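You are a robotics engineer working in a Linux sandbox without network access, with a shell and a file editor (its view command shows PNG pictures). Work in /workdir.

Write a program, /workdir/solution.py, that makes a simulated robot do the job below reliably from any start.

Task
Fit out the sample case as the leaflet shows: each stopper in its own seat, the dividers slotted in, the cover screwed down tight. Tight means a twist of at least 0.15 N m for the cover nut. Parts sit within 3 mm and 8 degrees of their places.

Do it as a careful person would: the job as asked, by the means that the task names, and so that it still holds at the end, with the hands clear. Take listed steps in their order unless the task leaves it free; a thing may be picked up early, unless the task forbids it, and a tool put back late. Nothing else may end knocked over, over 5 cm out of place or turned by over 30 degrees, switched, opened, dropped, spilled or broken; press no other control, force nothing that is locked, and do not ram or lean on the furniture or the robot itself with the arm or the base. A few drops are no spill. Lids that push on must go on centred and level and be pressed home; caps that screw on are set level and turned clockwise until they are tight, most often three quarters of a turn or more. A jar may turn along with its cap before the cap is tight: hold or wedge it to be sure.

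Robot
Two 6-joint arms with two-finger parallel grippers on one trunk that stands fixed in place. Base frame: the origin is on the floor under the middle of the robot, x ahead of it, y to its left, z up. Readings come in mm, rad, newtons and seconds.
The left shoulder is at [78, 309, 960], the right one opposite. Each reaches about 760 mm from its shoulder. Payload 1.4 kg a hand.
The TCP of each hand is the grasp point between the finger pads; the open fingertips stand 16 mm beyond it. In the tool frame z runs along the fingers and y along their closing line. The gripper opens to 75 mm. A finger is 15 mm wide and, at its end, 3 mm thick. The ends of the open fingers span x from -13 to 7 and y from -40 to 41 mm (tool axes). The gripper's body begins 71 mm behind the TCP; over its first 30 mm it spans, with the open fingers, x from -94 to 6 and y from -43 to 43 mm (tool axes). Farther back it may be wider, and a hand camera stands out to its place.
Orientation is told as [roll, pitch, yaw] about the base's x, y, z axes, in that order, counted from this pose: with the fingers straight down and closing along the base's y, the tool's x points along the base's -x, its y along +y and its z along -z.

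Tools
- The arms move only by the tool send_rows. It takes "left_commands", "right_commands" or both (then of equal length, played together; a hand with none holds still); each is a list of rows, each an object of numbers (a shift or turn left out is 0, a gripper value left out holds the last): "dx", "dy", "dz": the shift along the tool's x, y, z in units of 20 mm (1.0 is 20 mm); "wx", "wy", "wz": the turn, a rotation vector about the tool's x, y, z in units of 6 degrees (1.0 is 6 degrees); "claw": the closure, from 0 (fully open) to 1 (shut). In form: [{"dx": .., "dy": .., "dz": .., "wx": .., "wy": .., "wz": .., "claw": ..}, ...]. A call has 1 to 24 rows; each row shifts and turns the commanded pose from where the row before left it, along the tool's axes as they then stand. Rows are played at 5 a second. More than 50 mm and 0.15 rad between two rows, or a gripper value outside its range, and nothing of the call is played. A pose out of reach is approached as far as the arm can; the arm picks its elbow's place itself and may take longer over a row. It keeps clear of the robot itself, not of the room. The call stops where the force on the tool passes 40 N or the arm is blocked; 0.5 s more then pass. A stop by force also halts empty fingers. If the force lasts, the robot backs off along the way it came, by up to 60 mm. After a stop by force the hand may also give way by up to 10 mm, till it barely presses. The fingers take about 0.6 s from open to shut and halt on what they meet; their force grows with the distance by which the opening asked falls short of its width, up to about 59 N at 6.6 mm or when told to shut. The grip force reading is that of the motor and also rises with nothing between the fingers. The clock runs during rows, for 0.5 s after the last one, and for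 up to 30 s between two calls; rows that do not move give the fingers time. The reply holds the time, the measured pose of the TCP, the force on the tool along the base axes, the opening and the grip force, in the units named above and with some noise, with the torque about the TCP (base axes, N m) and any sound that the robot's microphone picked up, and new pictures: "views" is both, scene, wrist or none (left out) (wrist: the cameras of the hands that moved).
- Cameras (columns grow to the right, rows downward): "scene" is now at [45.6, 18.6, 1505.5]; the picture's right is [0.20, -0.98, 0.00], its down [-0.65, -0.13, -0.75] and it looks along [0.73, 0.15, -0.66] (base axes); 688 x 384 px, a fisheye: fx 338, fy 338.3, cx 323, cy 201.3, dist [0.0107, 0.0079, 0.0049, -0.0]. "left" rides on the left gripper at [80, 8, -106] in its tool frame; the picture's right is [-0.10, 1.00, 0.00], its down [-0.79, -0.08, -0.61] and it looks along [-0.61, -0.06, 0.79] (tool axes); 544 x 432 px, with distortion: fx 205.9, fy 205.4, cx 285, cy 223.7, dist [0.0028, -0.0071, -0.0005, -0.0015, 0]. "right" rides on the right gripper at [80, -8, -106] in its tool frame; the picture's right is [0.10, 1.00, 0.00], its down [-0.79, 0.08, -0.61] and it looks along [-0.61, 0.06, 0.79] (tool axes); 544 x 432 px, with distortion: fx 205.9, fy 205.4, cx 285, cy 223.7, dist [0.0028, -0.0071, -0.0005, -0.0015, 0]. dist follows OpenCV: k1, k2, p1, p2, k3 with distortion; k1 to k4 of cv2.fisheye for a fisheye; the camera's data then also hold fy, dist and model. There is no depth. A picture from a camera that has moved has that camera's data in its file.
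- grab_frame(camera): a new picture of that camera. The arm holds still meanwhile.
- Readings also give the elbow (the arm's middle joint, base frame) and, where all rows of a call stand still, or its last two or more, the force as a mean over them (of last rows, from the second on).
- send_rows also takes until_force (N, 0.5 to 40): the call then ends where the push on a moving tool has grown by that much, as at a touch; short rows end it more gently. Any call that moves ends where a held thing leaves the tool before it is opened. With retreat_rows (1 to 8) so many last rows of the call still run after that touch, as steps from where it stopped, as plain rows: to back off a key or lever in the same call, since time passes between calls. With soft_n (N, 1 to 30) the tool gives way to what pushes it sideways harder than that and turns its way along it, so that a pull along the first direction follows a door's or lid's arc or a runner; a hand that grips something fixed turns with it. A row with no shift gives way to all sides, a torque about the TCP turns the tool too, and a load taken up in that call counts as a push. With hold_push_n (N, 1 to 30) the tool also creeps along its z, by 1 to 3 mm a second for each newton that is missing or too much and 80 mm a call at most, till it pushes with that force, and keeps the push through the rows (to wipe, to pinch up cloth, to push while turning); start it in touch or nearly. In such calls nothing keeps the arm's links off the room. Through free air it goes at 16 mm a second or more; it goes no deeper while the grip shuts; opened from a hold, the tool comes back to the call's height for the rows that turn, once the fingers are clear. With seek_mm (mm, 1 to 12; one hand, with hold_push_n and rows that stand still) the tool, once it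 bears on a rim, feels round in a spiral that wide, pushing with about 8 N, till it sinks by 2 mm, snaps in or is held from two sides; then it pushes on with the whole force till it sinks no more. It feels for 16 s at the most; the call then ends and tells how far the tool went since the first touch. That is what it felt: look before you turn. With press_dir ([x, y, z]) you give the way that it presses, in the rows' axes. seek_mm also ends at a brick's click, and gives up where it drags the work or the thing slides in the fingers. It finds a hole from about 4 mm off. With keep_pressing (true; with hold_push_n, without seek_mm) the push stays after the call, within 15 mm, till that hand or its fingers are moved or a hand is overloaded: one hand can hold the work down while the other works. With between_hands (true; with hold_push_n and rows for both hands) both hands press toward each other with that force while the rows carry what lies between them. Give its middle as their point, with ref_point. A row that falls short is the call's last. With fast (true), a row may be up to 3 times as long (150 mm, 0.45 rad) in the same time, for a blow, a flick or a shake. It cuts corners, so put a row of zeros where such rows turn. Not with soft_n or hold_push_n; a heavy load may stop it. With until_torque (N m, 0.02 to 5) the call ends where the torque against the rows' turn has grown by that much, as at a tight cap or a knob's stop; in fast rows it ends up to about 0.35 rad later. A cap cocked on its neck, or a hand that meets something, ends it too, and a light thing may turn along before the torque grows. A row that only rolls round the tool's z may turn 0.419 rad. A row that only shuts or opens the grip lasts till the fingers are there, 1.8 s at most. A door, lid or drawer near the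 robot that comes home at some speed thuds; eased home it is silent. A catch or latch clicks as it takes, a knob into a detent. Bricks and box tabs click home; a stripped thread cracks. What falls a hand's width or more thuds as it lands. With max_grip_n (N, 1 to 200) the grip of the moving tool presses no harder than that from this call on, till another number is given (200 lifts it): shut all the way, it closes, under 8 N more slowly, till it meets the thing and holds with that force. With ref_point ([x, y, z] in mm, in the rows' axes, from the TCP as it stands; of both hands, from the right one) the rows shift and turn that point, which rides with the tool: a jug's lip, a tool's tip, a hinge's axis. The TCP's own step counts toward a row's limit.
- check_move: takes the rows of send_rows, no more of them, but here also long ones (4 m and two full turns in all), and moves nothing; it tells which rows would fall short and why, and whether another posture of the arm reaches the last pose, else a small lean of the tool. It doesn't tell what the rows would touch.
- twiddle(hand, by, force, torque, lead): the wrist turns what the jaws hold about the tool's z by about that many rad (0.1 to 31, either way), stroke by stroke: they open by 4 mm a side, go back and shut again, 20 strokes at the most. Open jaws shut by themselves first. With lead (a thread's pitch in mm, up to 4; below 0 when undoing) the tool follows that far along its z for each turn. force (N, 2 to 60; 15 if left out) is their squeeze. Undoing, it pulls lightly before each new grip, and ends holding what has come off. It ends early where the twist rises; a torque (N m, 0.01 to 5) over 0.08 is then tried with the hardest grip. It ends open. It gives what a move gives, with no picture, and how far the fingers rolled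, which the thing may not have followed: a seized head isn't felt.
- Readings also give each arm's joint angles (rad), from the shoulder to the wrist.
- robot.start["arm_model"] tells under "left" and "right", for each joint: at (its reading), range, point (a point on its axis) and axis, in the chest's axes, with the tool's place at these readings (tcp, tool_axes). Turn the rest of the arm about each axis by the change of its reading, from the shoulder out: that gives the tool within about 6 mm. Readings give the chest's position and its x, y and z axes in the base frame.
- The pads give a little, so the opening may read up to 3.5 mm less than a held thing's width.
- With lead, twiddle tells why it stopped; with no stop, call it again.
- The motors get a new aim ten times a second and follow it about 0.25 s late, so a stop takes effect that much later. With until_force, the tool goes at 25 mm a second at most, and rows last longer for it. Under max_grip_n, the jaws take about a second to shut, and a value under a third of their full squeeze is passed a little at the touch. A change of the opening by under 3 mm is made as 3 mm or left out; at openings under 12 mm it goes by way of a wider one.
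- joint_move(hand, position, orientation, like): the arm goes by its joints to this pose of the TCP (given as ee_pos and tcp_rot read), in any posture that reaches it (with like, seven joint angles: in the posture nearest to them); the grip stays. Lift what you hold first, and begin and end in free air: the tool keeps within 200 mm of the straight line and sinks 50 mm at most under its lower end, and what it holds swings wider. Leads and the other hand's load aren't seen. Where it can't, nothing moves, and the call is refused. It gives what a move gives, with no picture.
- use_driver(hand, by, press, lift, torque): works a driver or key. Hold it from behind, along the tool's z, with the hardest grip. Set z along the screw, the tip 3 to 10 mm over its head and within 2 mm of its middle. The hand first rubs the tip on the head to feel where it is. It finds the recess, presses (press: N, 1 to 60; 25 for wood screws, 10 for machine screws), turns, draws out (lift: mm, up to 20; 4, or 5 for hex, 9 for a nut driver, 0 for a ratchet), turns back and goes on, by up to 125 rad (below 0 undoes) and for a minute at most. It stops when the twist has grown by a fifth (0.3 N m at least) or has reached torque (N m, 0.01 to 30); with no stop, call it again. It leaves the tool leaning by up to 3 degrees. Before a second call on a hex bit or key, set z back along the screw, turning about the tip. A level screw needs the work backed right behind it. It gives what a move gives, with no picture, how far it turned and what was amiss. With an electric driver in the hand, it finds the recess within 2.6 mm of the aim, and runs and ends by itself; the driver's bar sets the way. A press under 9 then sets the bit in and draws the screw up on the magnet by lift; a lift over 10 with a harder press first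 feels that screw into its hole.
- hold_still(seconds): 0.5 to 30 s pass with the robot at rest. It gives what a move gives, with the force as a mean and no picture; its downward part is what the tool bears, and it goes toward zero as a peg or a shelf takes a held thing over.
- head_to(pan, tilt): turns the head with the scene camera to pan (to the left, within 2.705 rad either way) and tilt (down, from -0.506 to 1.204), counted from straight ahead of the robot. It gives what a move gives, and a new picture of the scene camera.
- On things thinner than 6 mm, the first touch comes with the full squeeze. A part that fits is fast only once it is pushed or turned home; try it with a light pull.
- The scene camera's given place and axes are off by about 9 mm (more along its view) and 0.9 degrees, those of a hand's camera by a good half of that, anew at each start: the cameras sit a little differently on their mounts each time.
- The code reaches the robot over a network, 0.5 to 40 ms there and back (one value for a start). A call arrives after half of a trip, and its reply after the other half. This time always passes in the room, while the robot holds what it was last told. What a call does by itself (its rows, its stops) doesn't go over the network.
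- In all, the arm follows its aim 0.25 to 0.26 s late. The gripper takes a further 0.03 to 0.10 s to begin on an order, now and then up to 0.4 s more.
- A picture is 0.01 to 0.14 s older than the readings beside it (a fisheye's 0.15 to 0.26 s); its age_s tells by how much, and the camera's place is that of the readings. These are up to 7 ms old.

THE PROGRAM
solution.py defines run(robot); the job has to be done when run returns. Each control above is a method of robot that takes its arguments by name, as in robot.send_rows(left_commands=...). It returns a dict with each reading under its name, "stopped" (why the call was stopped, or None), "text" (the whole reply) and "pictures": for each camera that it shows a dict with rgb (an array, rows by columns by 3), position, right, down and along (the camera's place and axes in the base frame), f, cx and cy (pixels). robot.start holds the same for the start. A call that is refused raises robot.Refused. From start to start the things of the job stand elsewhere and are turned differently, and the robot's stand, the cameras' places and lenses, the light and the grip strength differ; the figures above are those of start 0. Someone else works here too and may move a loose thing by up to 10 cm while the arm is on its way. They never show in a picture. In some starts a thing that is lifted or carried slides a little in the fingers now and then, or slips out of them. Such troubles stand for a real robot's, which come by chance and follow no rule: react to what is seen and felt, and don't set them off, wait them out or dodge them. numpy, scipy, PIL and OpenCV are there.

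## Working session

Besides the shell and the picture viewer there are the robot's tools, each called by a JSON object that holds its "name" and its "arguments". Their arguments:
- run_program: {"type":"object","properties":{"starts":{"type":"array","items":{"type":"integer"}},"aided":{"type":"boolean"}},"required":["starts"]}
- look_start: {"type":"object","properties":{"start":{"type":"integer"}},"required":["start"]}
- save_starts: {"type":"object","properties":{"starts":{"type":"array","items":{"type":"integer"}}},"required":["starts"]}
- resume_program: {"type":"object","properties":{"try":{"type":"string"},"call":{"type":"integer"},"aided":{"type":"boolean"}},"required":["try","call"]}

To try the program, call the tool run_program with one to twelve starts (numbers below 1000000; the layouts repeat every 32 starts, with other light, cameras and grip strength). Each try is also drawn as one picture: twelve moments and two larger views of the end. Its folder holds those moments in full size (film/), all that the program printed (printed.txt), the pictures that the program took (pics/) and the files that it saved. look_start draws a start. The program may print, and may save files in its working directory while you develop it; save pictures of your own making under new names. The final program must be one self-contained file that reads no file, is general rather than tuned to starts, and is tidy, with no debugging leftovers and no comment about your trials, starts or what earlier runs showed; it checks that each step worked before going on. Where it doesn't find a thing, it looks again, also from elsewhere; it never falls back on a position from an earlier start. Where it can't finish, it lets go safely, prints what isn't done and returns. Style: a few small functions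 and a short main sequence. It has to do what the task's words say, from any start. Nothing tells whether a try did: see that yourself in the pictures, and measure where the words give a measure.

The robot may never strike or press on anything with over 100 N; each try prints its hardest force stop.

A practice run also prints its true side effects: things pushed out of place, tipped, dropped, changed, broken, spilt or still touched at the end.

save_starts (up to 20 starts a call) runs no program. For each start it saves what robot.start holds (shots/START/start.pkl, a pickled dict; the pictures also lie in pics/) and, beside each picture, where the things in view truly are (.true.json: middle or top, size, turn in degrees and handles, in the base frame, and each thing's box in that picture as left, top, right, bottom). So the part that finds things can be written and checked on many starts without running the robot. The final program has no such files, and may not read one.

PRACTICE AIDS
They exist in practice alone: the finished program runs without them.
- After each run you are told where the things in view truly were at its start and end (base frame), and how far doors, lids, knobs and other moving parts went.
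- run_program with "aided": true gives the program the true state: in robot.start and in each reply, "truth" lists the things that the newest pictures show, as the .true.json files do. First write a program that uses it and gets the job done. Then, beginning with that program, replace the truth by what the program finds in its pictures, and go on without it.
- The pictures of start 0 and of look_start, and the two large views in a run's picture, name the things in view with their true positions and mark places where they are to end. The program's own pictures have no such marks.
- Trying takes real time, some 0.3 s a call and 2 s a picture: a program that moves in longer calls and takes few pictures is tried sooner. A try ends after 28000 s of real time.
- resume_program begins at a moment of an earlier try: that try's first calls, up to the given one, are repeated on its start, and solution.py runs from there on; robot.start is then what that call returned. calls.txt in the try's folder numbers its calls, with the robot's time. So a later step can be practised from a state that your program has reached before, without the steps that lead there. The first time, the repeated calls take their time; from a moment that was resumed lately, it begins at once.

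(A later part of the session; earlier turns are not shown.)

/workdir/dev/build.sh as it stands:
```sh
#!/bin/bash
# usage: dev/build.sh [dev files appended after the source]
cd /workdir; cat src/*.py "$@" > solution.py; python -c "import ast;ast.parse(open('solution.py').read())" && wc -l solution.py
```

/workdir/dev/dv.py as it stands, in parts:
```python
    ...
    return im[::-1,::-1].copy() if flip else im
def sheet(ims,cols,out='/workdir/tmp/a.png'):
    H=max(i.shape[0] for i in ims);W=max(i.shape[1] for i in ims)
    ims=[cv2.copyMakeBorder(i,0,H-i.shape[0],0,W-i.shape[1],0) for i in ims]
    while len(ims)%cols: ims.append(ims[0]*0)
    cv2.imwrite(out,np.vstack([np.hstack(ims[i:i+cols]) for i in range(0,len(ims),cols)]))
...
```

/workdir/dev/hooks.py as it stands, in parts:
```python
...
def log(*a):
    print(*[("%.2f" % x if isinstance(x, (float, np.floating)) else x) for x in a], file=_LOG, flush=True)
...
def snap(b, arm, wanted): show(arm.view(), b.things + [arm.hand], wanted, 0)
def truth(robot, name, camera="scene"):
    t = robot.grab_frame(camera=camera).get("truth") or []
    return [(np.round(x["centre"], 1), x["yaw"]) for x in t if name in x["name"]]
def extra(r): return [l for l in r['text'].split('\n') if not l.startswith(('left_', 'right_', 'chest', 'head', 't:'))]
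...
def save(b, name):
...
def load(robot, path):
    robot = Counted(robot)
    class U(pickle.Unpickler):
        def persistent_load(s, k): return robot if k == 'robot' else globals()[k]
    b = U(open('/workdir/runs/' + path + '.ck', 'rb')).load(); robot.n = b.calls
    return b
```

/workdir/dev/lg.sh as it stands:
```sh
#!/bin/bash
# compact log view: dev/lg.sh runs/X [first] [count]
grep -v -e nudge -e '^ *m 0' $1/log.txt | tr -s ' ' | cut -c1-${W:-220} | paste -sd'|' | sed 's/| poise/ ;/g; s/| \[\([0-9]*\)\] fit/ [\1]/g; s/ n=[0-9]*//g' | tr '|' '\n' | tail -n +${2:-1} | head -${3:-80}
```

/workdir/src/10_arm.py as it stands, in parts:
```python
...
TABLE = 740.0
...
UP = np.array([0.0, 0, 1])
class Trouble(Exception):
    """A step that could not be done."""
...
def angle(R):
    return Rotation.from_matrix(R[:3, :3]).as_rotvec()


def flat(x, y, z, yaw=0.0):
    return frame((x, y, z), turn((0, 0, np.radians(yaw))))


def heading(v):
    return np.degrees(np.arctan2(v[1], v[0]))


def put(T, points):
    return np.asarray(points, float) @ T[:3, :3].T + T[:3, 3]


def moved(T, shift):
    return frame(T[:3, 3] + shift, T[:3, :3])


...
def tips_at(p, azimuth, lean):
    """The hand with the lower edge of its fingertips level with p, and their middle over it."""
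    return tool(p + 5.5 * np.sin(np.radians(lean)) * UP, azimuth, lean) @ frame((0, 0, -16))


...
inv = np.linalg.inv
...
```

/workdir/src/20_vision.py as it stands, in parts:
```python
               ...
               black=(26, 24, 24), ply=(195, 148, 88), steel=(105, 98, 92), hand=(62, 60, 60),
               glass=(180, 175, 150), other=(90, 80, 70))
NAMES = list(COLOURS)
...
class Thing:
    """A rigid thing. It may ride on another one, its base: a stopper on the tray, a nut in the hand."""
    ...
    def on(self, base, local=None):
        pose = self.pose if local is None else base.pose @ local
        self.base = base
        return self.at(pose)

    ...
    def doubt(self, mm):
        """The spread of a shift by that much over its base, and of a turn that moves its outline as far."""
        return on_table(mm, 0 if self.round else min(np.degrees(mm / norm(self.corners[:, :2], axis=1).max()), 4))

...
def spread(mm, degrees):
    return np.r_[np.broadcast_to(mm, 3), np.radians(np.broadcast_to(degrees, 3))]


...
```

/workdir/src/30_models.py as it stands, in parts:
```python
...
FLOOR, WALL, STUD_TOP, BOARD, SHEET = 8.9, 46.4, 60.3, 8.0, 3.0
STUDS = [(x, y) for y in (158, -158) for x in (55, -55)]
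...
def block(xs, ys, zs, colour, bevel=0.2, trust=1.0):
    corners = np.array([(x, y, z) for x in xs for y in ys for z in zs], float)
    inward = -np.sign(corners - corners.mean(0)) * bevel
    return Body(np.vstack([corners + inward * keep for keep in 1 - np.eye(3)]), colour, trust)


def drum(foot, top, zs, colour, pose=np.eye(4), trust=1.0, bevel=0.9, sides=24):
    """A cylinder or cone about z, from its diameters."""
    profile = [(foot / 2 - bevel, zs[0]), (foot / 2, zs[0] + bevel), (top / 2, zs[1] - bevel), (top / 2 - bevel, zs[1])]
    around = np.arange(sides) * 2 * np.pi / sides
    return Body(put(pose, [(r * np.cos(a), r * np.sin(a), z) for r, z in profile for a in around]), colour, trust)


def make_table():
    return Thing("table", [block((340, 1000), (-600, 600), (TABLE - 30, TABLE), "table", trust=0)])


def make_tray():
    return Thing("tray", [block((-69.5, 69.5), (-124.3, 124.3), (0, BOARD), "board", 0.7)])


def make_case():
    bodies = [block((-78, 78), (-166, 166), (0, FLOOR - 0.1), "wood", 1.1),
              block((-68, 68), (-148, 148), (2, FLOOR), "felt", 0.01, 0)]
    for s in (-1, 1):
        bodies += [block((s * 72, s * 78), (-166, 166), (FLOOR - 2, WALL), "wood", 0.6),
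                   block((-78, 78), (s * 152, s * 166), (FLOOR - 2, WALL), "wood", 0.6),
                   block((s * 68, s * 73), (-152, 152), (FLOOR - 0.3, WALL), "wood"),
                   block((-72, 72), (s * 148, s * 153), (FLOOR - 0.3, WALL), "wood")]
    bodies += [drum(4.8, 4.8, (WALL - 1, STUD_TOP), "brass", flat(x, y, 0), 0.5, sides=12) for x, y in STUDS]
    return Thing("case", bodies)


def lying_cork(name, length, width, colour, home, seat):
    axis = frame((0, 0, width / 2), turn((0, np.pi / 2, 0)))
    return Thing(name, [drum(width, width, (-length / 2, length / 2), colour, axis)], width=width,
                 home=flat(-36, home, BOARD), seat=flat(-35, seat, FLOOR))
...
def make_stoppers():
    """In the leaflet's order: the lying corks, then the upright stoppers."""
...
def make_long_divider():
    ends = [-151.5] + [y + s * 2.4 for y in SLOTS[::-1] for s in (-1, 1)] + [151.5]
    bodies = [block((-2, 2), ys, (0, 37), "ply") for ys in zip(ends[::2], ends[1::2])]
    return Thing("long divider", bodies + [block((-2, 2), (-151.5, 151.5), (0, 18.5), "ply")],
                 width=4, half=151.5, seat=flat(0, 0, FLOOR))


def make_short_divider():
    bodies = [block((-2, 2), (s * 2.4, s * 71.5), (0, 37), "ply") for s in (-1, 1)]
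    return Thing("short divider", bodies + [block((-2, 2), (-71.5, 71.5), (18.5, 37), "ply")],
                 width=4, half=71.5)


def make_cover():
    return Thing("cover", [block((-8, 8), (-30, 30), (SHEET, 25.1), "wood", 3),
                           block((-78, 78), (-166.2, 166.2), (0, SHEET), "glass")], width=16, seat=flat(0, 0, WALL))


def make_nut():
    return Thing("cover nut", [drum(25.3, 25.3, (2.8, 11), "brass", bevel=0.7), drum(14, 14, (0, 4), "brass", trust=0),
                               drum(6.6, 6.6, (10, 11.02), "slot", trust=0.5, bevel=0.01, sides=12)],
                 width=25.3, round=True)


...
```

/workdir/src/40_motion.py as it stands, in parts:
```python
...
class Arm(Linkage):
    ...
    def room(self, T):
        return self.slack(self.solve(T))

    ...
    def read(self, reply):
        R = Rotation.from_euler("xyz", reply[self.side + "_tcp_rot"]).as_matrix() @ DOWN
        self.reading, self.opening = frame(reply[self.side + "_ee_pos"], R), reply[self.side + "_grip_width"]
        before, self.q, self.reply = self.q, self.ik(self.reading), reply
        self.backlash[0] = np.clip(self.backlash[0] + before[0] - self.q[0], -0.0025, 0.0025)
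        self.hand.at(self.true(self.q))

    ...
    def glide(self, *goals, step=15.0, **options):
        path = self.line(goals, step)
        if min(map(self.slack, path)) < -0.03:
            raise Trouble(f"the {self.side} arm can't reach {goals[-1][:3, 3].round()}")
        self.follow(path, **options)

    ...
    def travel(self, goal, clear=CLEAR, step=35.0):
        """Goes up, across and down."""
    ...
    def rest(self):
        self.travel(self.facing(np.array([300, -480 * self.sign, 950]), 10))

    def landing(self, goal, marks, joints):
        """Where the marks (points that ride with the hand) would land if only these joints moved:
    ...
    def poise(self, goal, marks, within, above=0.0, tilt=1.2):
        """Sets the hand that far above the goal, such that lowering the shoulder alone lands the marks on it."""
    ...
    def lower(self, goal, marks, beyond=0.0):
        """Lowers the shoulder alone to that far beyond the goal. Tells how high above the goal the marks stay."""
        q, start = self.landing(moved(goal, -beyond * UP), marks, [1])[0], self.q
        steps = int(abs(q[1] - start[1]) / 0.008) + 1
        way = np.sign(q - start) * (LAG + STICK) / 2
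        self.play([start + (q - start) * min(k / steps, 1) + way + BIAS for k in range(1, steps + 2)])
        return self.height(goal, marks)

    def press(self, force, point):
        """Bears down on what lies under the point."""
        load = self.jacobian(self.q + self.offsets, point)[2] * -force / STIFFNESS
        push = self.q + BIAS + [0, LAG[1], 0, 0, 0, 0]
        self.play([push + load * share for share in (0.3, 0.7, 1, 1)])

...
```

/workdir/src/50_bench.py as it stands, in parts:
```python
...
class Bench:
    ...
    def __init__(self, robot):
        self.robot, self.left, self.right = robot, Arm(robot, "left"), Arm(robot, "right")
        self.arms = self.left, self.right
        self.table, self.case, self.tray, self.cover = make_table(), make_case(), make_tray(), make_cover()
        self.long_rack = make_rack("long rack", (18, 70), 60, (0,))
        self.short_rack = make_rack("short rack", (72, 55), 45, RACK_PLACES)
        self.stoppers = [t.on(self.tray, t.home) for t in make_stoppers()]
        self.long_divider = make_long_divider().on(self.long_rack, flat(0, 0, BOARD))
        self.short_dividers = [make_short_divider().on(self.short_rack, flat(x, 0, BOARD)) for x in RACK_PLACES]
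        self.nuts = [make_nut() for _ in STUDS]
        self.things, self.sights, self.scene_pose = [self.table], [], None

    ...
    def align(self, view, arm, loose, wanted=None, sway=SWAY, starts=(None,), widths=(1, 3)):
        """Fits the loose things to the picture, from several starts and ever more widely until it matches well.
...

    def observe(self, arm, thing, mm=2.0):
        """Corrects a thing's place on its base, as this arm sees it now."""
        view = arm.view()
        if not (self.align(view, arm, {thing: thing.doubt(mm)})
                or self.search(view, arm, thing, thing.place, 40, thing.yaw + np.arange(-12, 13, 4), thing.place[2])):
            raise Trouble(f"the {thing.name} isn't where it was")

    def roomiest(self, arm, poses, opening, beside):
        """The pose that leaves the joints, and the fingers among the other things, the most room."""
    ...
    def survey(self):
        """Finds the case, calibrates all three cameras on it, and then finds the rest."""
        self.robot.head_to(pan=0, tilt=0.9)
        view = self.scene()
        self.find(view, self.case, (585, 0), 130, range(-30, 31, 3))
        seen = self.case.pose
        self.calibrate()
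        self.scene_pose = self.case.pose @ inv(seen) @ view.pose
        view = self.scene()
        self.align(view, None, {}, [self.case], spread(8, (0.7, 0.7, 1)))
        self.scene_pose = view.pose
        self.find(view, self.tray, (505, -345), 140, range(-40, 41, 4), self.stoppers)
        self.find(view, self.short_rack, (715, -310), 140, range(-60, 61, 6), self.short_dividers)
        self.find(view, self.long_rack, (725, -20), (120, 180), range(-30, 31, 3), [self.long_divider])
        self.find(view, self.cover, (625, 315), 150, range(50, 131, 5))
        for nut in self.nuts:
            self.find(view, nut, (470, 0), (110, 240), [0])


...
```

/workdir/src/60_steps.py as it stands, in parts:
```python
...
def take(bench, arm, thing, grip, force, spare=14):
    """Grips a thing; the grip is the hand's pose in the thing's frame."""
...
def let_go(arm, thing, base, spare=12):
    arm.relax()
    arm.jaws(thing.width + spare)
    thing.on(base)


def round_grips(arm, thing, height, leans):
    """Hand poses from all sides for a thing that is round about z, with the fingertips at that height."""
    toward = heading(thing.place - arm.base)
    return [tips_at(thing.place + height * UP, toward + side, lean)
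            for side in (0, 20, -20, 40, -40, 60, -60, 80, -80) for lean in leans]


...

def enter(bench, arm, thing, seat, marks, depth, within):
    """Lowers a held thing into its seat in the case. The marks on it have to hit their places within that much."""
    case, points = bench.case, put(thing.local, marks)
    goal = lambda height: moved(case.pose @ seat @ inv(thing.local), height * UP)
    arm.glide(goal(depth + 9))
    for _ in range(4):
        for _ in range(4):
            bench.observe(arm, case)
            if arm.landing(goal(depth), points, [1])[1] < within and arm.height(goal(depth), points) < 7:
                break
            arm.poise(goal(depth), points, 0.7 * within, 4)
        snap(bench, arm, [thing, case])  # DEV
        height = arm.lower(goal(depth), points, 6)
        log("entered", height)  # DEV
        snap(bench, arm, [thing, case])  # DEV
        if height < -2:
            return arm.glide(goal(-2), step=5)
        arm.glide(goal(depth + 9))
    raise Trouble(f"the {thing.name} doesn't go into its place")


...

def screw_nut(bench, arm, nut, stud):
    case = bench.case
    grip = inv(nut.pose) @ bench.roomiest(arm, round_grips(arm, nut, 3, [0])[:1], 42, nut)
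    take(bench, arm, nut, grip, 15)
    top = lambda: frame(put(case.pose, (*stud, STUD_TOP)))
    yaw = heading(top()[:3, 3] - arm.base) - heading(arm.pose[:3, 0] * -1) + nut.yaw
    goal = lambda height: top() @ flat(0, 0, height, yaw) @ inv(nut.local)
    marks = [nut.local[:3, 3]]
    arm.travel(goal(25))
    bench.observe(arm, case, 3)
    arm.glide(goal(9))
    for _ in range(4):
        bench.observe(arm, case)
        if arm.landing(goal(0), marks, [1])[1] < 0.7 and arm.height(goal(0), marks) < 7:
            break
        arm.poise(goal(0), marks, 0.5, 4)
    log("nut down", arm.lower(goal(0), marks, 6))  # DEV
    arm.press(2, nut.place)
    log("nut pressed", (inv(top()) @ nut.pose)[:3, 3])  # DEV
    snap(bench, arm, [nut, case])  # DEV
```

```bash
cd /workdir && dev/lg.sh runs/018_start0 5 | cut -c1-330; ls runs/018_start0/*.jpg | tail -n 3
```

```text
right eyes 8 [0.13 0.1 0.17 0.06 0.06 0.03] [032] case 0.74 [033] tray 0.91 [034] short rack 0.59 [035] short rack 0.65 [036] long rack 0.62 [037] cover 0.76 [038] cover nut 0.77 [039] cover nut 0.70 [040] cover nut 0.70 [041] cover nut 0.76
SAVED survey call 69 t 109.00 [042] cover nut 0.81 [043] cover nut 0.73 ; 5.98 1.54 h 8.3 ; 0.90 0.24 h -0.0 [044] cover nut 0.85
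gripped cover nut 24.60 [-0.89 0.09 0.51] [045] cover nut 0.67 [046] cover nut 0.85 [047] cover nut 0.86 ; 4.63 1.20 h 8.0 ; 0.89 0.57 h 0.5 [048] cover nut 0.82 ; 1.66 0.57 h 0.1 ; 0.34 0.24 h 0.4 [049] cover nut 0.84
gripped cover nut 24.60 [0.49 0.29 0.06] [050] cover nut 0.83 [051] cover nut 0.78 [052] cover nut 0.73 ; 4.35 1.29 h 7.2 ; 2.26 1.19 h 1.2 ; 3.09 1.72 h -1.4 ; 1.29 1.19 h -0.4 ; 1.40 1.57 h -0.9 ; 1.04 1.53 h -0.9 ; 0.38 1.29 h -0.4 [053] cover nut 0.73
gripped cover nut 24.40 [ 0.93 -0.19 0.61] [054] cover nut 0.85 [055] cover nut 0.71 [056] cover nut 0.80 ; 3.67 0.97 h 11.0 ; 1.19 0.41 h 2.1 ; 1.53 0.43 h 2.1 ; 0.12 0.77 h 1.6 ; 0.32 0.66 h 0.9 [057] cover nut 0.77 ; 1.77 0.68 h 0.3 ; 0.99 0.33 h 0.0 [058] cover nut 0.72
gripped cover nut 24.20 [-1.04 -0.66 0.62] [059] cover nut 0.71
SAVED parked call 154 t 211.00
edge 364.00 -213.72 217.07 [060] case 0.85 [061] case 0.71
case [446.23 7.33 740. ] -1.04 [4.4, 2.0, -0.6] [062] case 0.72
case [439.25 6.93 740. ] -1.27 [4.0, 1.3, 0.2]
SAVED drawn call 171 t 236.40
[(array([443., -2., 770.]), -92.0)] [439.25 6.93 740. ] -1.27 [063] cover 0.72 [064] cover 0.72 ; 4.44 1.30 h 6.3 ; 0.52 0.53 h -2.1 ; 0.44 0.21 h -2.0 ; 0.47 0.18 h -2.2 ; 0.43 0.19 h -2.1 ; 0.23 0.23 h -0.4 [065] cover 0.68
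gripped cover 15.80 [ 0.71 -0.18 0.85] [066] cover 0.60 [067] cover 0.59 [068] case 0.00 [069] case 0.00 [070] case 0.00 [071] case 0.00 [072] case 0.00 [073] case 0.00 [074] case 0.00 [075] case 0.00
runs/018_start0/f073.jpg
runs/018_start0/f074.jpg
runs/018_start0/f075.jpg
```

```bash
cd /workdir && cat > dev/m.py <<'E'
import sys,cv2,numpy as np
# m.py run cols scale [x0,y0,x1,y1] n n n...
run,cols,sc=sys.argv[1],int(sys.argv[2]),float(sys.argv[3]); a=sys.argv[4:]; box=None
import glob
run=glob.glob('/workdir/runs/'+run+'*')[0]
if ',' in a[0]: box=[int(x) for x in a[0].split(',')]; a=a[1:]
ims=[]
for n in a:
    im=cv2.imread(f'{run}/f{int(n):03d}.jpg')
    if box: im=im[box[1]:box[3],box[0]:box[2]]
    im=cv2.resize(im,None,fx=sc,fy=sc,interpolation=cv2.INTER_AREA if sc<1 else cv2.INTER_CUBIC); cv2.putText(im,n,(3,14),0,0.5,(0,255,255),1); ims.append(im)
H=max(i.shape[0] for i in ims);W=max(i.shape[1] for i in ims)
ims=[cv2.copyMakeBorder(i,0,H-i.shape[0],0,W-i.shape[1],0) for i in ims]
while len(ims)%cols: ims.append(ims[0]*0)
cv2.imwrite('/workdir/tmp/a.png',np.vstack([np.hstack(ims[i:i+cols]) for i in range(0,len(ims),cols)]))
E
python dev/m.py 018 2 0.65 63 67 68 61
```

```text
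(no output)
```

View /workdir/tmp/a.png

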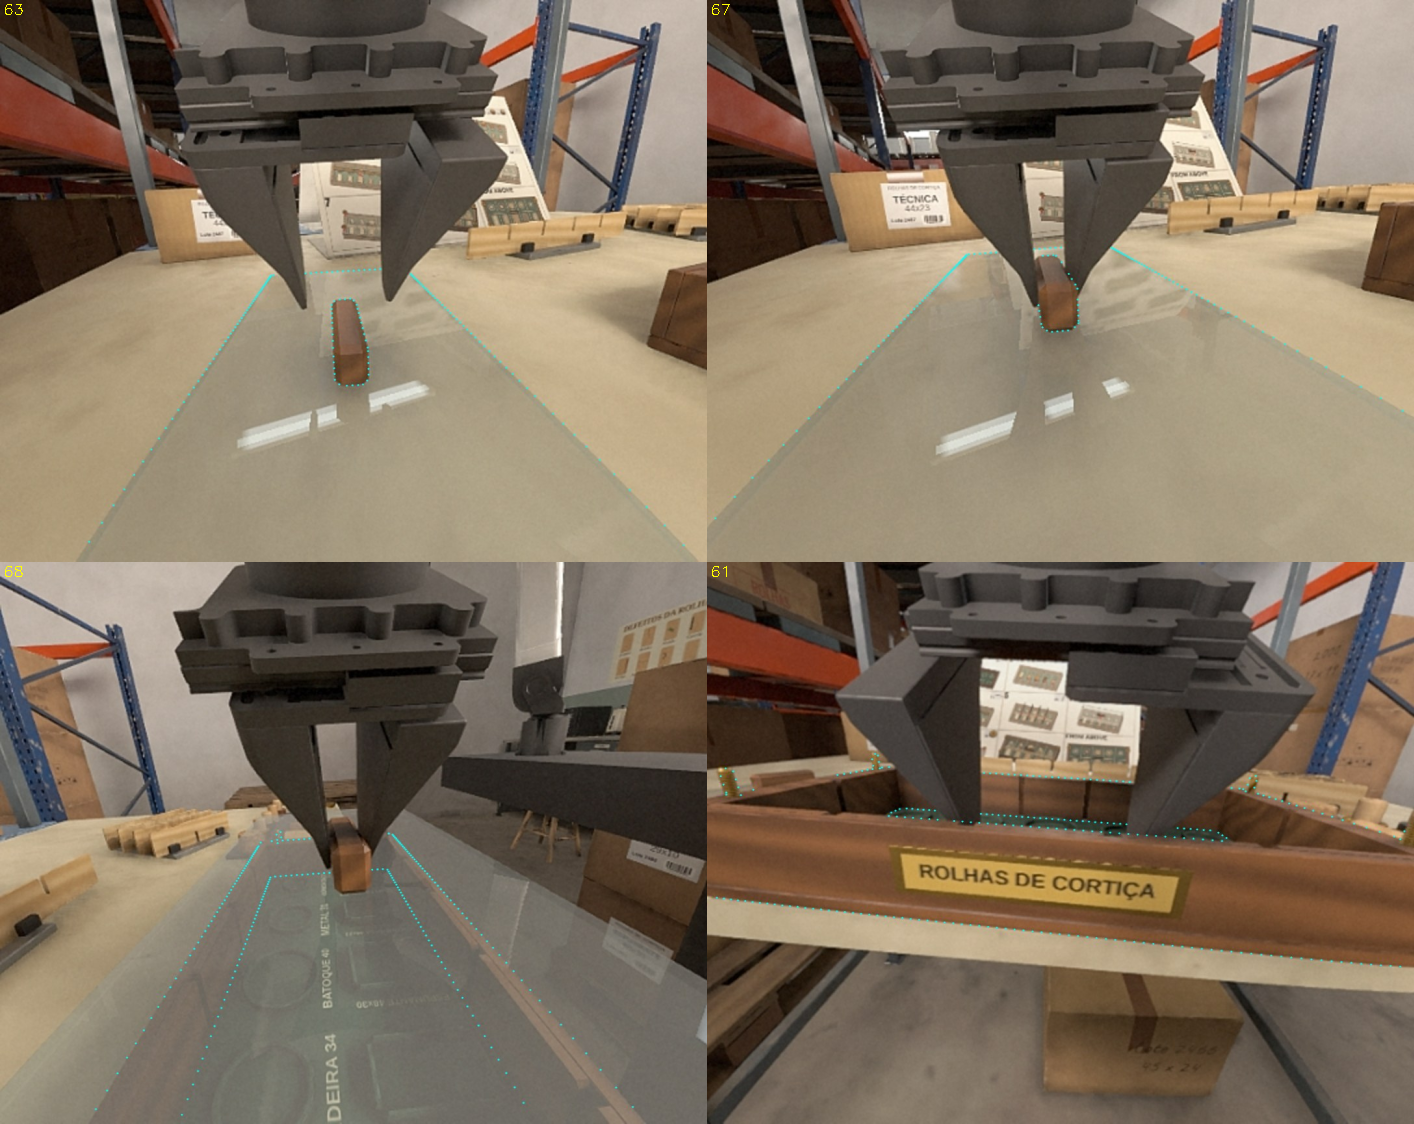

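```bash
cd /workdir && ls runs/018_start0/pics | tail -n 4; python - <<'E'
import cv2,numpy as np,glob
f=sorted(glob.glob('runs/018_start0/pics/*left.png'))
im=cv2.imread(f[-1])[::-1,::-1,::-1].astype(np.float32)
k=544/707
for n,(u,v) in dict(felt=(300,990),felt2=(420,950),wood=(180,1000),woodr=(540,990),table=(60,1090),baretable=(60,980),floor=(620,1000),barefloor=(540,890)).items():
    u=int(u*k);v=int((v-562)*k); print(n,im[v-3:v+4,u-3:u+4].mean((0,1)).round(),im[v-3:v+4,u-3:u+4].std((0,1)).round(1))
lin=(cv2.GaussianBlur(im,(0,0),0.8)/255)**2.2
haze=np.percentile(lin[280:,180:360].reshape(-1,3),10,axis=0)-0.5*(np.array([28,56,38])/255)**2.2; print(haze)
out=255*np.clip((lin-haze)/0.5,0.001,1)**(1/2.2)
cv2.imwrite('tmp/a.png',cv2.resize(out[200:,:,::-1].astype(np.uint8),None,fx=2,fy=2))
E
```

```text
214_left.json
214_left.png
217_left.json
217_left.png
felt [94. 94. 84.] [1.8 1.9 1.6]
felt2 [90. 88. 80.] [1.6 1.7 1.6]
wood [102.  91.  80.] [2.  1.9 2. ]
woodr [97. 92. 82.] [1.8 1.5 1.4]
table [123. 117.  99.] [1.3 1.2 1.3]
baretable [154. 135. 101.] [2.2 2.3 1.9]
floor [92. 87. 78.] [1.6 1.5 1.4]
barefloor [87. 82. 74.] [4.9 5.5 5.7]
[0.0929524  0.07254307 0.06504919]
```

View /workdir/tmp/a.png

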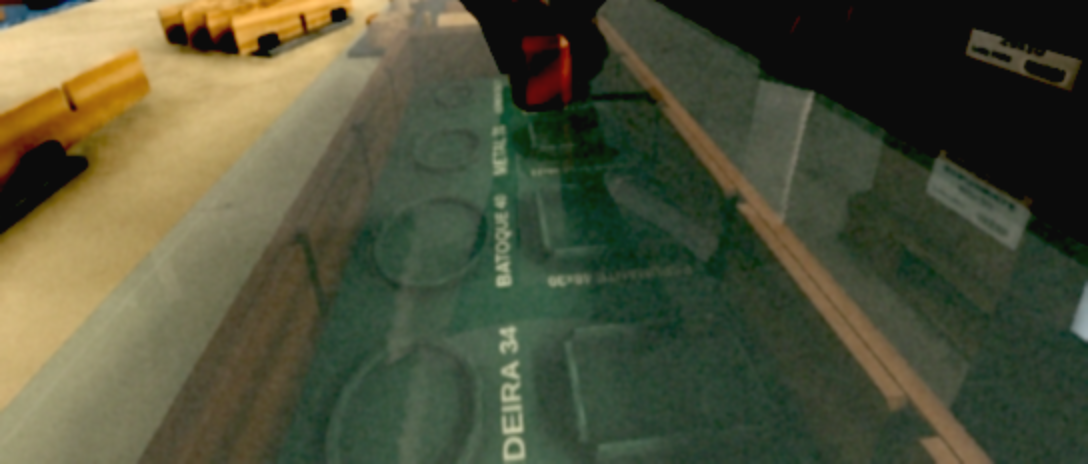

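```bash
cd /workdir && python - <<'E'
p='/workdir/src/50_bench.py'; s=open(p).read()
s=s.replace('''    def observe(self, arm, thing, mm=2.0):
        """Corrects a thing's place on its base, as this arm sees it now."""
        view = arm.view()
''','''    def observe_held(self, arm, thing, view=None):
        """Corrects a thing's place in the fingers, where it can slide and tip between the pads."""
        across = np.abs(thing.local[1, :3])
        slip = spread(1.2 - across, 0.15 + across * min(60 / np.abs(thing.corners).max(), 2))
        slip[5] *= not thing.round
        return self.align(view or arm.view(), arm, {thing: slip}, sway=np.zeros(6))

    def observe(self, arm, thing, mm=2.0, view=None):
        """Corrects a thing's place on its base, as this arm sees it now."""
        view = view or arm.view()
''')
open(p,'w').write(s)
p='/workdir/src/60_steps.py'; s=open(p).read()
a=s.index('def enter('); b=s.index('def screw_nut')
s=s[:a]+'''def enter(bench, arm, thing, seat, marks, depth, within, look=True):
    """Lowers a held thing into its seat in the case. The marks on it have to hit their places within that much."""
    case = bench.case
    for shift in 2 * within * np.array([(0, 0), (0, 1), (0, -1), (1, 0), (-1, 0), (1, 1), (-1, -1), (1, -1), (-1, 1)]):
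        goal = lambda height: case.pose @ moved(seat, (*shift, height)) @ inv(thing.local)
        arm.glide(goal(depth + 10))
        for _ in range(4):
            view = arm.view()
            bench.observe_held(arm, thing, view)
            if look:
                bench.observe(arm, case, view=view)
            points = put(thing.local, marks)
            if arm.landing(goal(depth), points, [1])[1] < within and arm.height(goal(depth), points) < 9:
                break
            arm.poise(goal(depth), points, 0.7 * within, 6)
        log(thing.local[:3, 3], np.degrees(angle(inv(goal(0)) @ arm.pose)), truth(bench.robot, "cover", arm.side))  # DEV
        height = arm.lower(goal(depth), points, 6)
        log("entered", height)  # DEV
        if height < -2:
            arm.glide(goal(-2), step=5)
            log("seated", arm.height(goal(0), points))  # DEV
            if arm.height(goal(0), points) < 3:
                return
    raise Trouble(f"the {thing.name} doesn't go into its place")


def put_cover(bench):
    arm, case, cover = bench.left, bench.case, bench.cover
    grips = [tips_at((0, 0, 7), -90, lean) for lean in range(10, 46, 3)]
    grip = max(grips, key=lambda G: min(arm.room(moved(T @ G, 40 * UP)) for T in (cover.pose, case.pose @ cover.seat)))
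    arm.travel(moved(case.pose @ cover.seat @ grip, 20 * UP))
    bench.observe(arm, case, 3)
    bench.observe(arm, case, 1)
    drift = arm.drift
    take(bench, arm, cover, grip, 45, 24)
    arm.travel(moved(case.pose @ cover.seat @ inv(cover.local), 45 * UP))
    arm.drift = drift
    enter(bench, arm, cover, cover.seat, [(x, y, 0) for x, y in STUDS], STUD_TOP - WALL, 1.2, look=False)
    log("cover", (inv(case.pose) @ cover.pose)[:3, 3], cover.yaw - case.yaw)  # DEV
    let_go(arm, cover, case)
    cover.bodies = cover.bodies[:1]


'''+s[b:]
open(p,'w').write(s)
E
cat > dev/x6.py <<'E'
def run(robot):
    b=load(robot,'018_start0/drawn')
    put_cover(b); b.left.rest(); save(b,'covered')
    a=b.left; screw_nut(b,a,b.nuts[0],STUDS[0]); save(b,'nut')
    for k in range(2):
        r=b.robot.twiddle(hand='left',by=6,lead=0.8,torque=0.2); a.read(r); log(extra(r),r['t'],a.pose[:3,3],a.q)
        snap(b,a,[b.case])
E
dev/build.sh dev/hooks.py dev/x6.py
```

```text
1102 solution.py
```

{"name": "resume_program", "arguments": {"try": "018_start0", "call": 171, "aided": true}}

```text
start 0: the program crashed; ended at 318 s after 72 calls; force stops 0; side effects: show nut is still touched; picture: runs/019_start0/film.png
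truly, at the start (base frame, mm): sample case middle [582.0, 12.0, 770.0], turned -90.0 degrees; long wine cork middle [457.0, -399.0, 760.0], turned -95.0 degrees; natural wine cork middle [470.0, -246.0, 760.0], turned -95.0 degrees; fat sparkling cork middle [452.0, -450.0, 763.0], turned -95.0 degrees; dark granule cork middle [465.0, -297.0, 759.0], turned -95.0 degrees; short wine cork middle [461.0, -348.0, 759.0], turned -95.0 degrees; plastic-top stopper middle [533.0, -354.0, 764.0], turned -95.0 degrees; wood-top stopper middle [524.0, -456.0, 765.0], turned -95.0 degrees; jar bung middle [542.0, -253.0, 760.0], turned -95.0 degrees; metal-top stopper middle [537.0, -303.0, 764.0], turned -95.0 degrees; tapered flask cork middle [528.0, -405.0, 764.0], turned -95.0 degrees; long divider middle [705.0, -27.0, 766.0], turned -88.0 degrees; short divider middle [642.0, -307.0, 766.0], turned -118.0 degrees; short divider middle [673.0, -324.0, 766.0], turned -118.0 degrees; short divider middle [705.0, -341.0, 766.0], turned -118.0 degrees; short divider middle [737.0, -358.0, 766.0], turned -118.0 degrees
truly, at the end (base frame, mm): sample case middle [442.0, -1.0, 770.0], turned -92.0 degrees; long wine cork middle [457.0, -399.0, 760.0], turned -95.0 degrees; natural wine cork middle [470.0, -246.0, 760.0], turned -95.0 degrees; fat sparkling cork middle [452.0, -450.0, 763.0], turned -95.0 degrees; dark granule cork middle [465.0, -297.0, 759.0], turned -95.0 degrees; short wine cork middle [461.0, -348.0, 759.0], turned -95.0 degrees; plastic-top stopper middle [533.0, -354.0, 764.0], turned -95.0 degrees; wood-top stopper middle [524.0, -456.0, 765.0], turned -95.0 degrees; jar bung middle [542.0, -253.0, 760.0], turned -95.0 degrees; metal-top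 stopper middle [537.0, -303.0, 764.0], turned -95.0 degrees; tapered flask cork middle [528.0, -405.0, 764.0], turned -95.0 degrees; long divider middle [705.0, -27.0, 766.0], turned -88.0 degrees; short divider middle [642.0, -307.0, 766.0], turned -118.0 degrees; short divider middle [673.0, -324.0, 766.0], turned -118.0 degrees; short divider middle [705.0, -341.0, 766.0], turned -118.0 degrees; short divider middle [737.0, -358.0, 766.0], turned -118.0 degrees
Traceback (most recent call last):
  File "solution.py", line 1099, in run
    a=b.left; screw_nut(b,a,b.nuts[0],STUDS[0]); save(b,'nut')
              ~~~~~~~~~^^^^^^^^^^^^^^^^^^^^^^^^
  File "solution.py", line 1039, in screw_nut
    bench.observe(arm, case, 3)
    ~~~~~~~~~~~~~^^^^^^^^^^^^^^
  File "solution.py", line 813, in observe
    raise Trouble(f"the {thing.name} isn't where it was")
<run_path>.Trouble: the case isn't where it was
```

```bash
cd /workdir && dev/lg.sh runs/019_start0 1 | cut -c1-330; ls runs/019_start0/*.jpg | tail -n 1
```

```text
 [001] fit case 0.74 [002] case 0.75 [003] cover 0.66 [004] cover 0.67 ; 2.64 0.86 h 9.1 ; 1.17 0.77 h -2.0 ; 0.53 0.81 h -2.1 ; 0.46 0.77 h -2.0 ; 0.70 0.88 h -1.5 ; 0.64 0.89 h -1.2 ; 0.79 0.91 h 2.3 ; 1.09 0.95 h -1.8 ; 0.36 0.96 h 2.9 ; 0.16 0.80 h -1.5 ; 0.15 0.81 h -1.4 ; 0.17 0.82 h -1.2 ; 0.51 0.84 h 1.3 ; 0.32 0.82 h 1.
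gripped cover 15.80 [-0.75 0.03 -0.35] [006] cover 0.56 [007] cover 0.56 [008] cover 0.93 ; 6.29 1.28 h 4.7 ; 4.33 1.02 h 4.5 ; 3.74 0.89 h 4.4 ; 2.00 0.86 h 4.4 ; 1.77 0.69 h 4.5 ; 1.51 0.81 h 4.2 ; 1.12 0.82 h 4.0 ; 1.15 0.68 h 3.3 ; 0.91 0.66 h 3.4 ; 0.48 0.77 h 2.8 ; 0.48 0.76 h 2.9 ; 0.46 0.76 h 2.9 ; 0.58 0.74 h 3.1 ; 2.34
[ 6.43 -0.09 24.5 ] [-1.47 -0.11 1.01] []
entered -9.28
seated 0.98
cover [-1.7 0.14 47.38] -0.07
SAVED covered call 225 t 300.30 [010] cover nut 0.91 [011] cover nut 0.87 ; 3.31 0.93 h 5.9 ; 1.62 0.46 h -0.0 ; 1.32 0.65 h 0.4 ; 2.45 0.53 h -0.2 ; 1.10 0.61 h 0.4 ; 0.59 0.42 h 0.1 [012] cover nut 0.76
gripped cover nut 24.90 [-0.07 -0.25 0.48] [013] cover nut 0.81 [014] case 0.21 [015] case 0.21 [016] case 0.02 [017] case 0.19 [018] case 0.01 [019] case 0.14 [020] case 0.02 [021] case 0.20
runs/019_start0/f021.jpg
```

```bash
cd /workdir && python dev/m.py 019 2 0.65 9 14; grep -A1 -B1 nudge runs/019_start0/log.txt | sed -n 34,72p | tr -s ' ' | cut -c1-110
```

```text
 nudge [ 0. -0. 0. -13.7 -6.79 -1.73] [ 1.43 -0.73 3.56 -11.95 2. -3.1 ]
 poise 2.00 0.86 h 4.4
 nudge [ 0. -0. 0. -5.78 -8.77 1.38] [ 1.64 0.3 -0.68 -0.07 -2.27 3.79]
 poise 1.77 0.69 h 4.5
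 nudge [ 0. -0. 0. -4.86 -5.01 -2.31] [ 0.08 -1.42 5. -9.02 0.86 0.78]
 poise 1.51 0.81 h 4.2
 nudge [ 0. -0. 0. -1.49 -5.63 -3.07] [ 1.01 0.31 0.42 -1.36 0.38 1.13]
 poise 1.12 0.82 h 4.0
 nudge [ 0. -0. 0. -0. -3.43 -4.03] [-0.95 1.03 0.85 1.98 -2.35 -2.13]
 poise 1.15 0.68 h 3.3
 nudge [ 0. -4.76 0. -3.41 -0. -1.9 ] [-1.24 0.49 -1.39 1.68 -0.46 -1.39]
 poise 0.91 0.66 h 3.4
 nudge [ 0. -4.59 0. -3.51 -0. -0. ] [-0.48 -0.38 4.31 -7.35 -0.39 0.76]
 poise 0.48 0.77 h 2.8
 nudge [ 0. -6.28 0. -0. -0. -1.27] [-0.51 -0.15 -0.21 0.69 -0.19 -0.57]
 poise 0.48 0.76 h 2.9
 nudge [ 0. -6.03 0. -1.49 -0. -0. ] [-1.86 0.16 -0.35 0.73 -0.32 -0.97]
 poise 0.46 0.76 h 2.9
 nudge [ 0. -6.01 0. -1.83 0. 0. ] [ 1.67 -0.65 0.3 -0.07 0.25 0.75]
 poise 0.58 0.74 h 3.1
 nudge [ 0. -5.5 0. -2.1 -0. -0. ] [-0.68 -9.27 5.11 1.42 4.16 -0.5 ]
 poise 2.34 0.87 h 5.6
 nudge [ 0. 0. 0. -9.34 -4.17 0. ] [ 1.25 -0.84 4.45 -7.75 1.28 1.74]
 poise 2.12 1.05 h 5.1
 nudge [ 0. 0. 0. -6.66 -5.42 -1.7 ] [ -0.67 1.31 7.03 -12.52 -2.43 -2. ]
 poise 0.74 1.33 h 3.4
--
 poise 3.31 0.93 h 5.9
 nudge [ 0. 13.62 0. -10.14 10.69 4.92] [ 1.67 13.46 -0.8 -14.95 9.29 8.67]
 poise 1.62 0.46 h -0.0
 nudge [ 0. 0. 0. 5.58 0. -0. ] [ 1.64 0.01 0.36 9.64 -0.36 -0.35]
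 poise 1.32 0.65 h 0.4
 nudge [ 0. 0. 0. -4.41 0. -0. ] [ 0.97 0.31 -0.6 -12.63 0.43 -1.05]
 poise 2.45 0.53 h -0.2
 nudge [ 0. 0. 0. 8.8 0. -0. ] [-0.86 -0.47 0.74 11.65 -0.39 1.15]
 poise 1.10 0.61 h 0.4
 nudge [ 0. 0. 0. -3.56 0. -0. ] [-0.88 -0.91 1.64 -6.67 0.19 -0.88]
 poise 0.59 0.42 h 0.1
```

View /workdir/tmp/a.png

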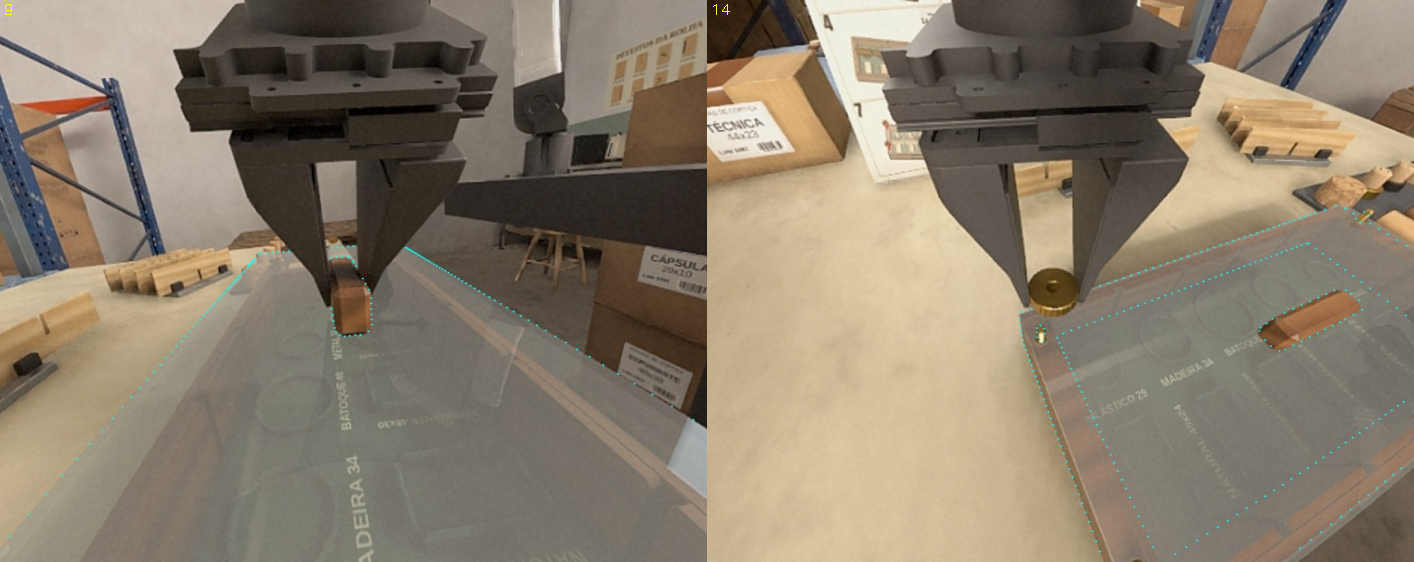

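```bash
cd /workdir && python - <<'E'
p='/workdir/src/20_vision.py'; s=open(p).read()
s=s.replace("glass=(180, 175, 150), other","glass=(180, 175, 150), haze=(118, 116, 108), other")
open(p,'w').write(s)
p='/workdir/src/30_models.py'; s=open(p).read()
s=s.replace('''    bodies += [drum(4.8, 4.8, (WALL - 1, STUD_TOP), "brass", flat(x, y, 0), 0.5, sides=12) for x, y in STUDS]
    return Thing("case", bodies)
''','''    return Thing("case", bodies)


def make_stud():
    return Thing("stud", [drum(4.8, 4.8, (-1, STUD_TOP - WALL), "brass", sides=12)], round=True)
''')
s=s.replace('''def make_cover():
    return Thing("cover", [block((-8, 8), (-30, 30), (SHEET, 25.1), "wood", 3),
                           block((-78, 78), (-166.2, 166.2), (0, SHEET), "glass")]''','''def make_cover(colour="glass"):
    return Thing("cover", [block((-8, 8), (-30, 30), (SHEET, 25.1), "wood", 3),
                           block((-78, 78), (-166.2, 166.2), (0, SHEET), colour)]''')
open(p,'w').write(s)
p='/workdir/src/50_bench.py'; s=open(p).read()
s=s.replace('''        self.nuts = [make_nut() for _ in STUDS]
''','''        self.studs = [make_stud().on(self.case, flat(x, y, WALL)) for x, y in STUDS]
        self.nuts = [make_nut() for _ in STUDS]
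''').replace("range(-30, 31, 3))\n        seen","range(-30, 31, 3), self.studs)\n        seen")
open(p,'w').write(s)
p='/workdir/src/60_steps.py'; s=open(p).read()
s=s.replace("    cover.bodies = cover.bodies[:1]\n",'    cover.bodies = make_cover("haze").bodies\n    cover.local = cover.seat\n')
s=s[:s.index('def screw_nut')]+'''def screw_nut(bench, arm, nut, stud):
    case = bench.case
    grip = inv(nut.pose) @ bench.roomiest(arm, round_grips(arm, nut, 3, [0])[:1], 42, nut)
    take(bench, arm, nut, grip, 15)
    yaw = heading(stud.place - arm.base) - heading(arm.pose[:3, 0] * -1) + nut.yaw
    goal = lambda height: flat(*stud.place[:2], TABLE + STUD_TOP + height, yaw) @ inv(nut.local)
    arm.travel(goal(25))
    bench.observe(arm, case, 3)
    arm.glide(goal(12))
    for _ in range(4):
        view = arm.view()
        bench.observe_held(arm, nut, view)
        bench.align(view, arm, {case: case.doubt(1), bench.cover: bench.cover.doubt(1)})
        bench.align(view, arm, {stud: stud.doubt(1)}, sway=np.zeros(6))
        marks = [nut.local[:3, 3]]
        log(stud.local[:3, 3], nut.local[:3, 3], bench.cover.local[:3, 3])  # DEV
        if arm.landing(goal(0), marks, [1])[1] < 0.7 and arm.height(goal(0), marks) < 9:
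            break
        arm.poise(goal(0), marks, 0.5, 6)
    log("nut down", arm.lower(goal(0), marks, 6))  # DEV
    arm.press(2, nut.place)
    log("nut pressed", nut.place - stud.place - (STUD_TOP - WALL) * UP)  # DEV
    snap(bench, arm, [nut, stud])  # DEV
'''
open(p,'w').write(s)
E
cat >> dev/hooks.py <<'E'
def run(robot):
    import traceback
    try: main(robot)
    except Exception: log('CRASH', traceback.format_exc()[-500:]); print('CRASH')
def renew(b):
    """new models into an old checkpoint"""
    b.case.bodies = make_case().bodies
    if not hasattr(b, 'studs'):
        b.studs = [make_stud().on(b.case, flat(x, y, WALL)) for x, y in STUDS]; b.things += b.studs
    for t, n in zip([b.table, b.tray] + b.stoppers + b.nuts + b.short_dividers + [b.long_divider], [make_table(), make_tray()] + make_stoppers() + [make_nut()] * 4 + [make_short_divider()] * 4 + [make_long_divider()]):
        t.bodies = n.bodies
        for k, v in n.__dict__.items(): t.__dict__.setdefault(k, v)
    b.cover.bodies = make_cover('haze' if b.cover.base is b.case else 'glass').bodies
    return b
E
cat > dev/x6.py <<'E'
def main(robot):
    b=renew(load(robot,'019_start0/covered')); b.cover.local=b.cover.seat
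    a=b.left; screw_nut(b,a,b.nuts[0],b.studs[0]); save(b,'nut')
    for k in range(2):
        r=b.robot.twiddle(hand='left',by=6,lead=0.8,torque=0.2); a.read(r); log(extra(r),r['t'],a.pose[:3,3]-b.studs[0].place,a.q)
        snap(b,a,[b.studs[0]])
E
dev/build.sh dev/hooks.py dev/x6.py; tail -n 3 runs/019_start0/calls.txt
```

```text
1123 solution.py
241 314.5 s joint_move
242 318.4 s send_rows
243 318.4 s grab_frame
```

{"name": "resume_program", "arguments": {"try": "019_start0", "call": 225}}

```text
start 0: the program ran to its end; ended at 396 s after 38 calls; force stops 0; side effects: none; picture: runs/020_start0/film.png
truly, at the start (base frame, mm): sample case middle [582.0, 12.0, 770.0], turned -90.0 degrees; long wine cork middle [457.0, -399.0, 760.0], turned -95.0 degrees; natural wine cork middle [470.0, -246.0, 760.0], turned -95.0 degrees; fat sparkling cork middle [452.0, -450.0, 763.0], turned -95.0 degrees; dark granule cork middle [465.0, -297.0, 759.0], turned -95.0 degrees; short wine cork middle [461.0, -348.0, 759.0], turned -95.0 degrees; plastic-top stopper middle [533.0, -354.0, 764.0], turned -95.0 degrees; wood-top stopper middle [524.0, -456.0, 765.0], turned -95.0 degrees; jar bung middle [542.0, -253.0, 760.0], turned -95.0 degrees; metal-top stopper middle [537.0, -303.0, 764.0], turned -95.0 degrees; tapered flask cork middle [528.0, -405.0, 764.0], turned -95.0 degrees; long divider middle [705.0, -27.0, 766.0], turned -88.0 degrees; short divider middle [642.0, -307.0, 766.0], turned -118.0 degrees; short divider middle [673.0, -324.0, 766.0], turned -118.0 degrees; short divider middle [705.0, -341.0, 766.0], turned -118.0 degrees; short divider middle [737.0, -358.0, 766.0], turned -118.0 degrees
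truly, at the end (base frame, mm): sample case middle [438.0, -15.0, 770.0], turned -93.0 degrees; long wine cork middle [457.0, -399.0, 760.0], turned -95.0 degrees; natural wine cork middle [470.0, -246.0, 760.0], turned -95.0 degrees; fat sparkling cork middle [452.0, -450.0, 763.0], turned -95.0 degrees; dark granule cork middle [465.0, -297.0, 759.0], turned -95.0 degrees; short wine cork middle [461.0, -348.0, 759.0], turned -95.0 degrees; plastic-top stopper middle [533.0, -354.0, 764.0], turned -95.0 degrees; wood-top stopper middle [524.0, -456.0, 765.0], turned -95.0 degrees; jar bung middle [542.0, -253.0, 760.0], turned -95.0 degrees; metal-top stopper middle [537.0, -303.0, 764.0], turned -95.0 degrees; tapered flask cork middle [528.0, -405.0, 764.0], turned -95.0 degrees; long divider middle [705.0, -27.0, 766.0], turned -88.0 degrees; short divider middle [642.0, -307.0, 766.0], turned -118.0 degrees; short divider middle [673.0, -324.0, 766.0], turned -118.0 degrees; short divider middle [705.0, -341.0, 766.0], turned -118.0 degrees; short divider middle [737.0, -358.0, 766.0], turned -118.0 degrees
```

```bash
cd /workdir && dev/lg.sh runs/020_start0 1 | cut -c1-400; n=$(ls runs/020_start0/*.jpg | wc -l); python dev/m.py 020 4 0.9 340,300,760,680 $((n-3)) $((n-2)) $((n-1)) $n
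```

```text
 [001] fit cover nut 0.84 [002] cover nut 0.82 ; 3.85 0.96 h 5.2 ; 1.89 0.44 h -1.1 ; 0.59 0.64 h 4.4 ; 3.85 0.89 h -1.3 ; 0.36 0.64 h 2.7 ; 0.72 0.67 h 2.1 ; 0.96 0.60 h -0.8 [003] cover nut 0.77 ; 2.17 0.61 h -1.4 ; 1.46 0.27 h 3.3 ; 0.84 0.41 h 0.0 [004] cover nut 0.86 ; 1.81 0.38 h -0.6 ; 1.87 1.05 h 0.3 ; 1.10 0.50 h -0.4 ; 0.28 0.59 h -0.1
gripped cover nut 24.90 [-0.53 -0.18 0.14] [005] cover nut 0.90 [006] case 0.54 [007] case 0.53 [008] cover nut 0.73 [009] case 0.70 [010] stud 0.00 [011] stud 0.00
[ 55. 158. 46.4] [ 0.33 -0.06 18.07] [-0.48 0.27 46.4 ] ; 4.94 1.63 h 11.7 ; 0.65 0.31 h 1.3 ; 1.13 0.40 h 4.4 ; 0.30 0.45 h 4.9 [012] cover nut 0.74 [013] case 0.66 [014] stud 0.00 [015] stud 0.00
[ 55. 158. 46.4] [ 0.31 -0.08 18.1 ] [-0.89 0.43 46.4 ]
nut down -3.96
nut pressed [ 0.56 0.14 -4.16] [016] cover nut 0.00
SAVED nut call 259 t 333.00
['fingers rolled: 1.99', 'strokes: 5', 'stopped: the arm has no room for the strokes'] 378.80 [16.57 5.21 19.39] [ 0.37 0.85 1.33 0.95 1.54 -2.05] [017] stud 0.00
['fingers rolled: 0.0', 'strokes: 0', 'stopped: the grip shut on nothing'] 396.30 [24.28 7.81 18.06] [ 0.35 0.88 1.26 0.97 1.53 -1.97] [018] stud 0.00
```

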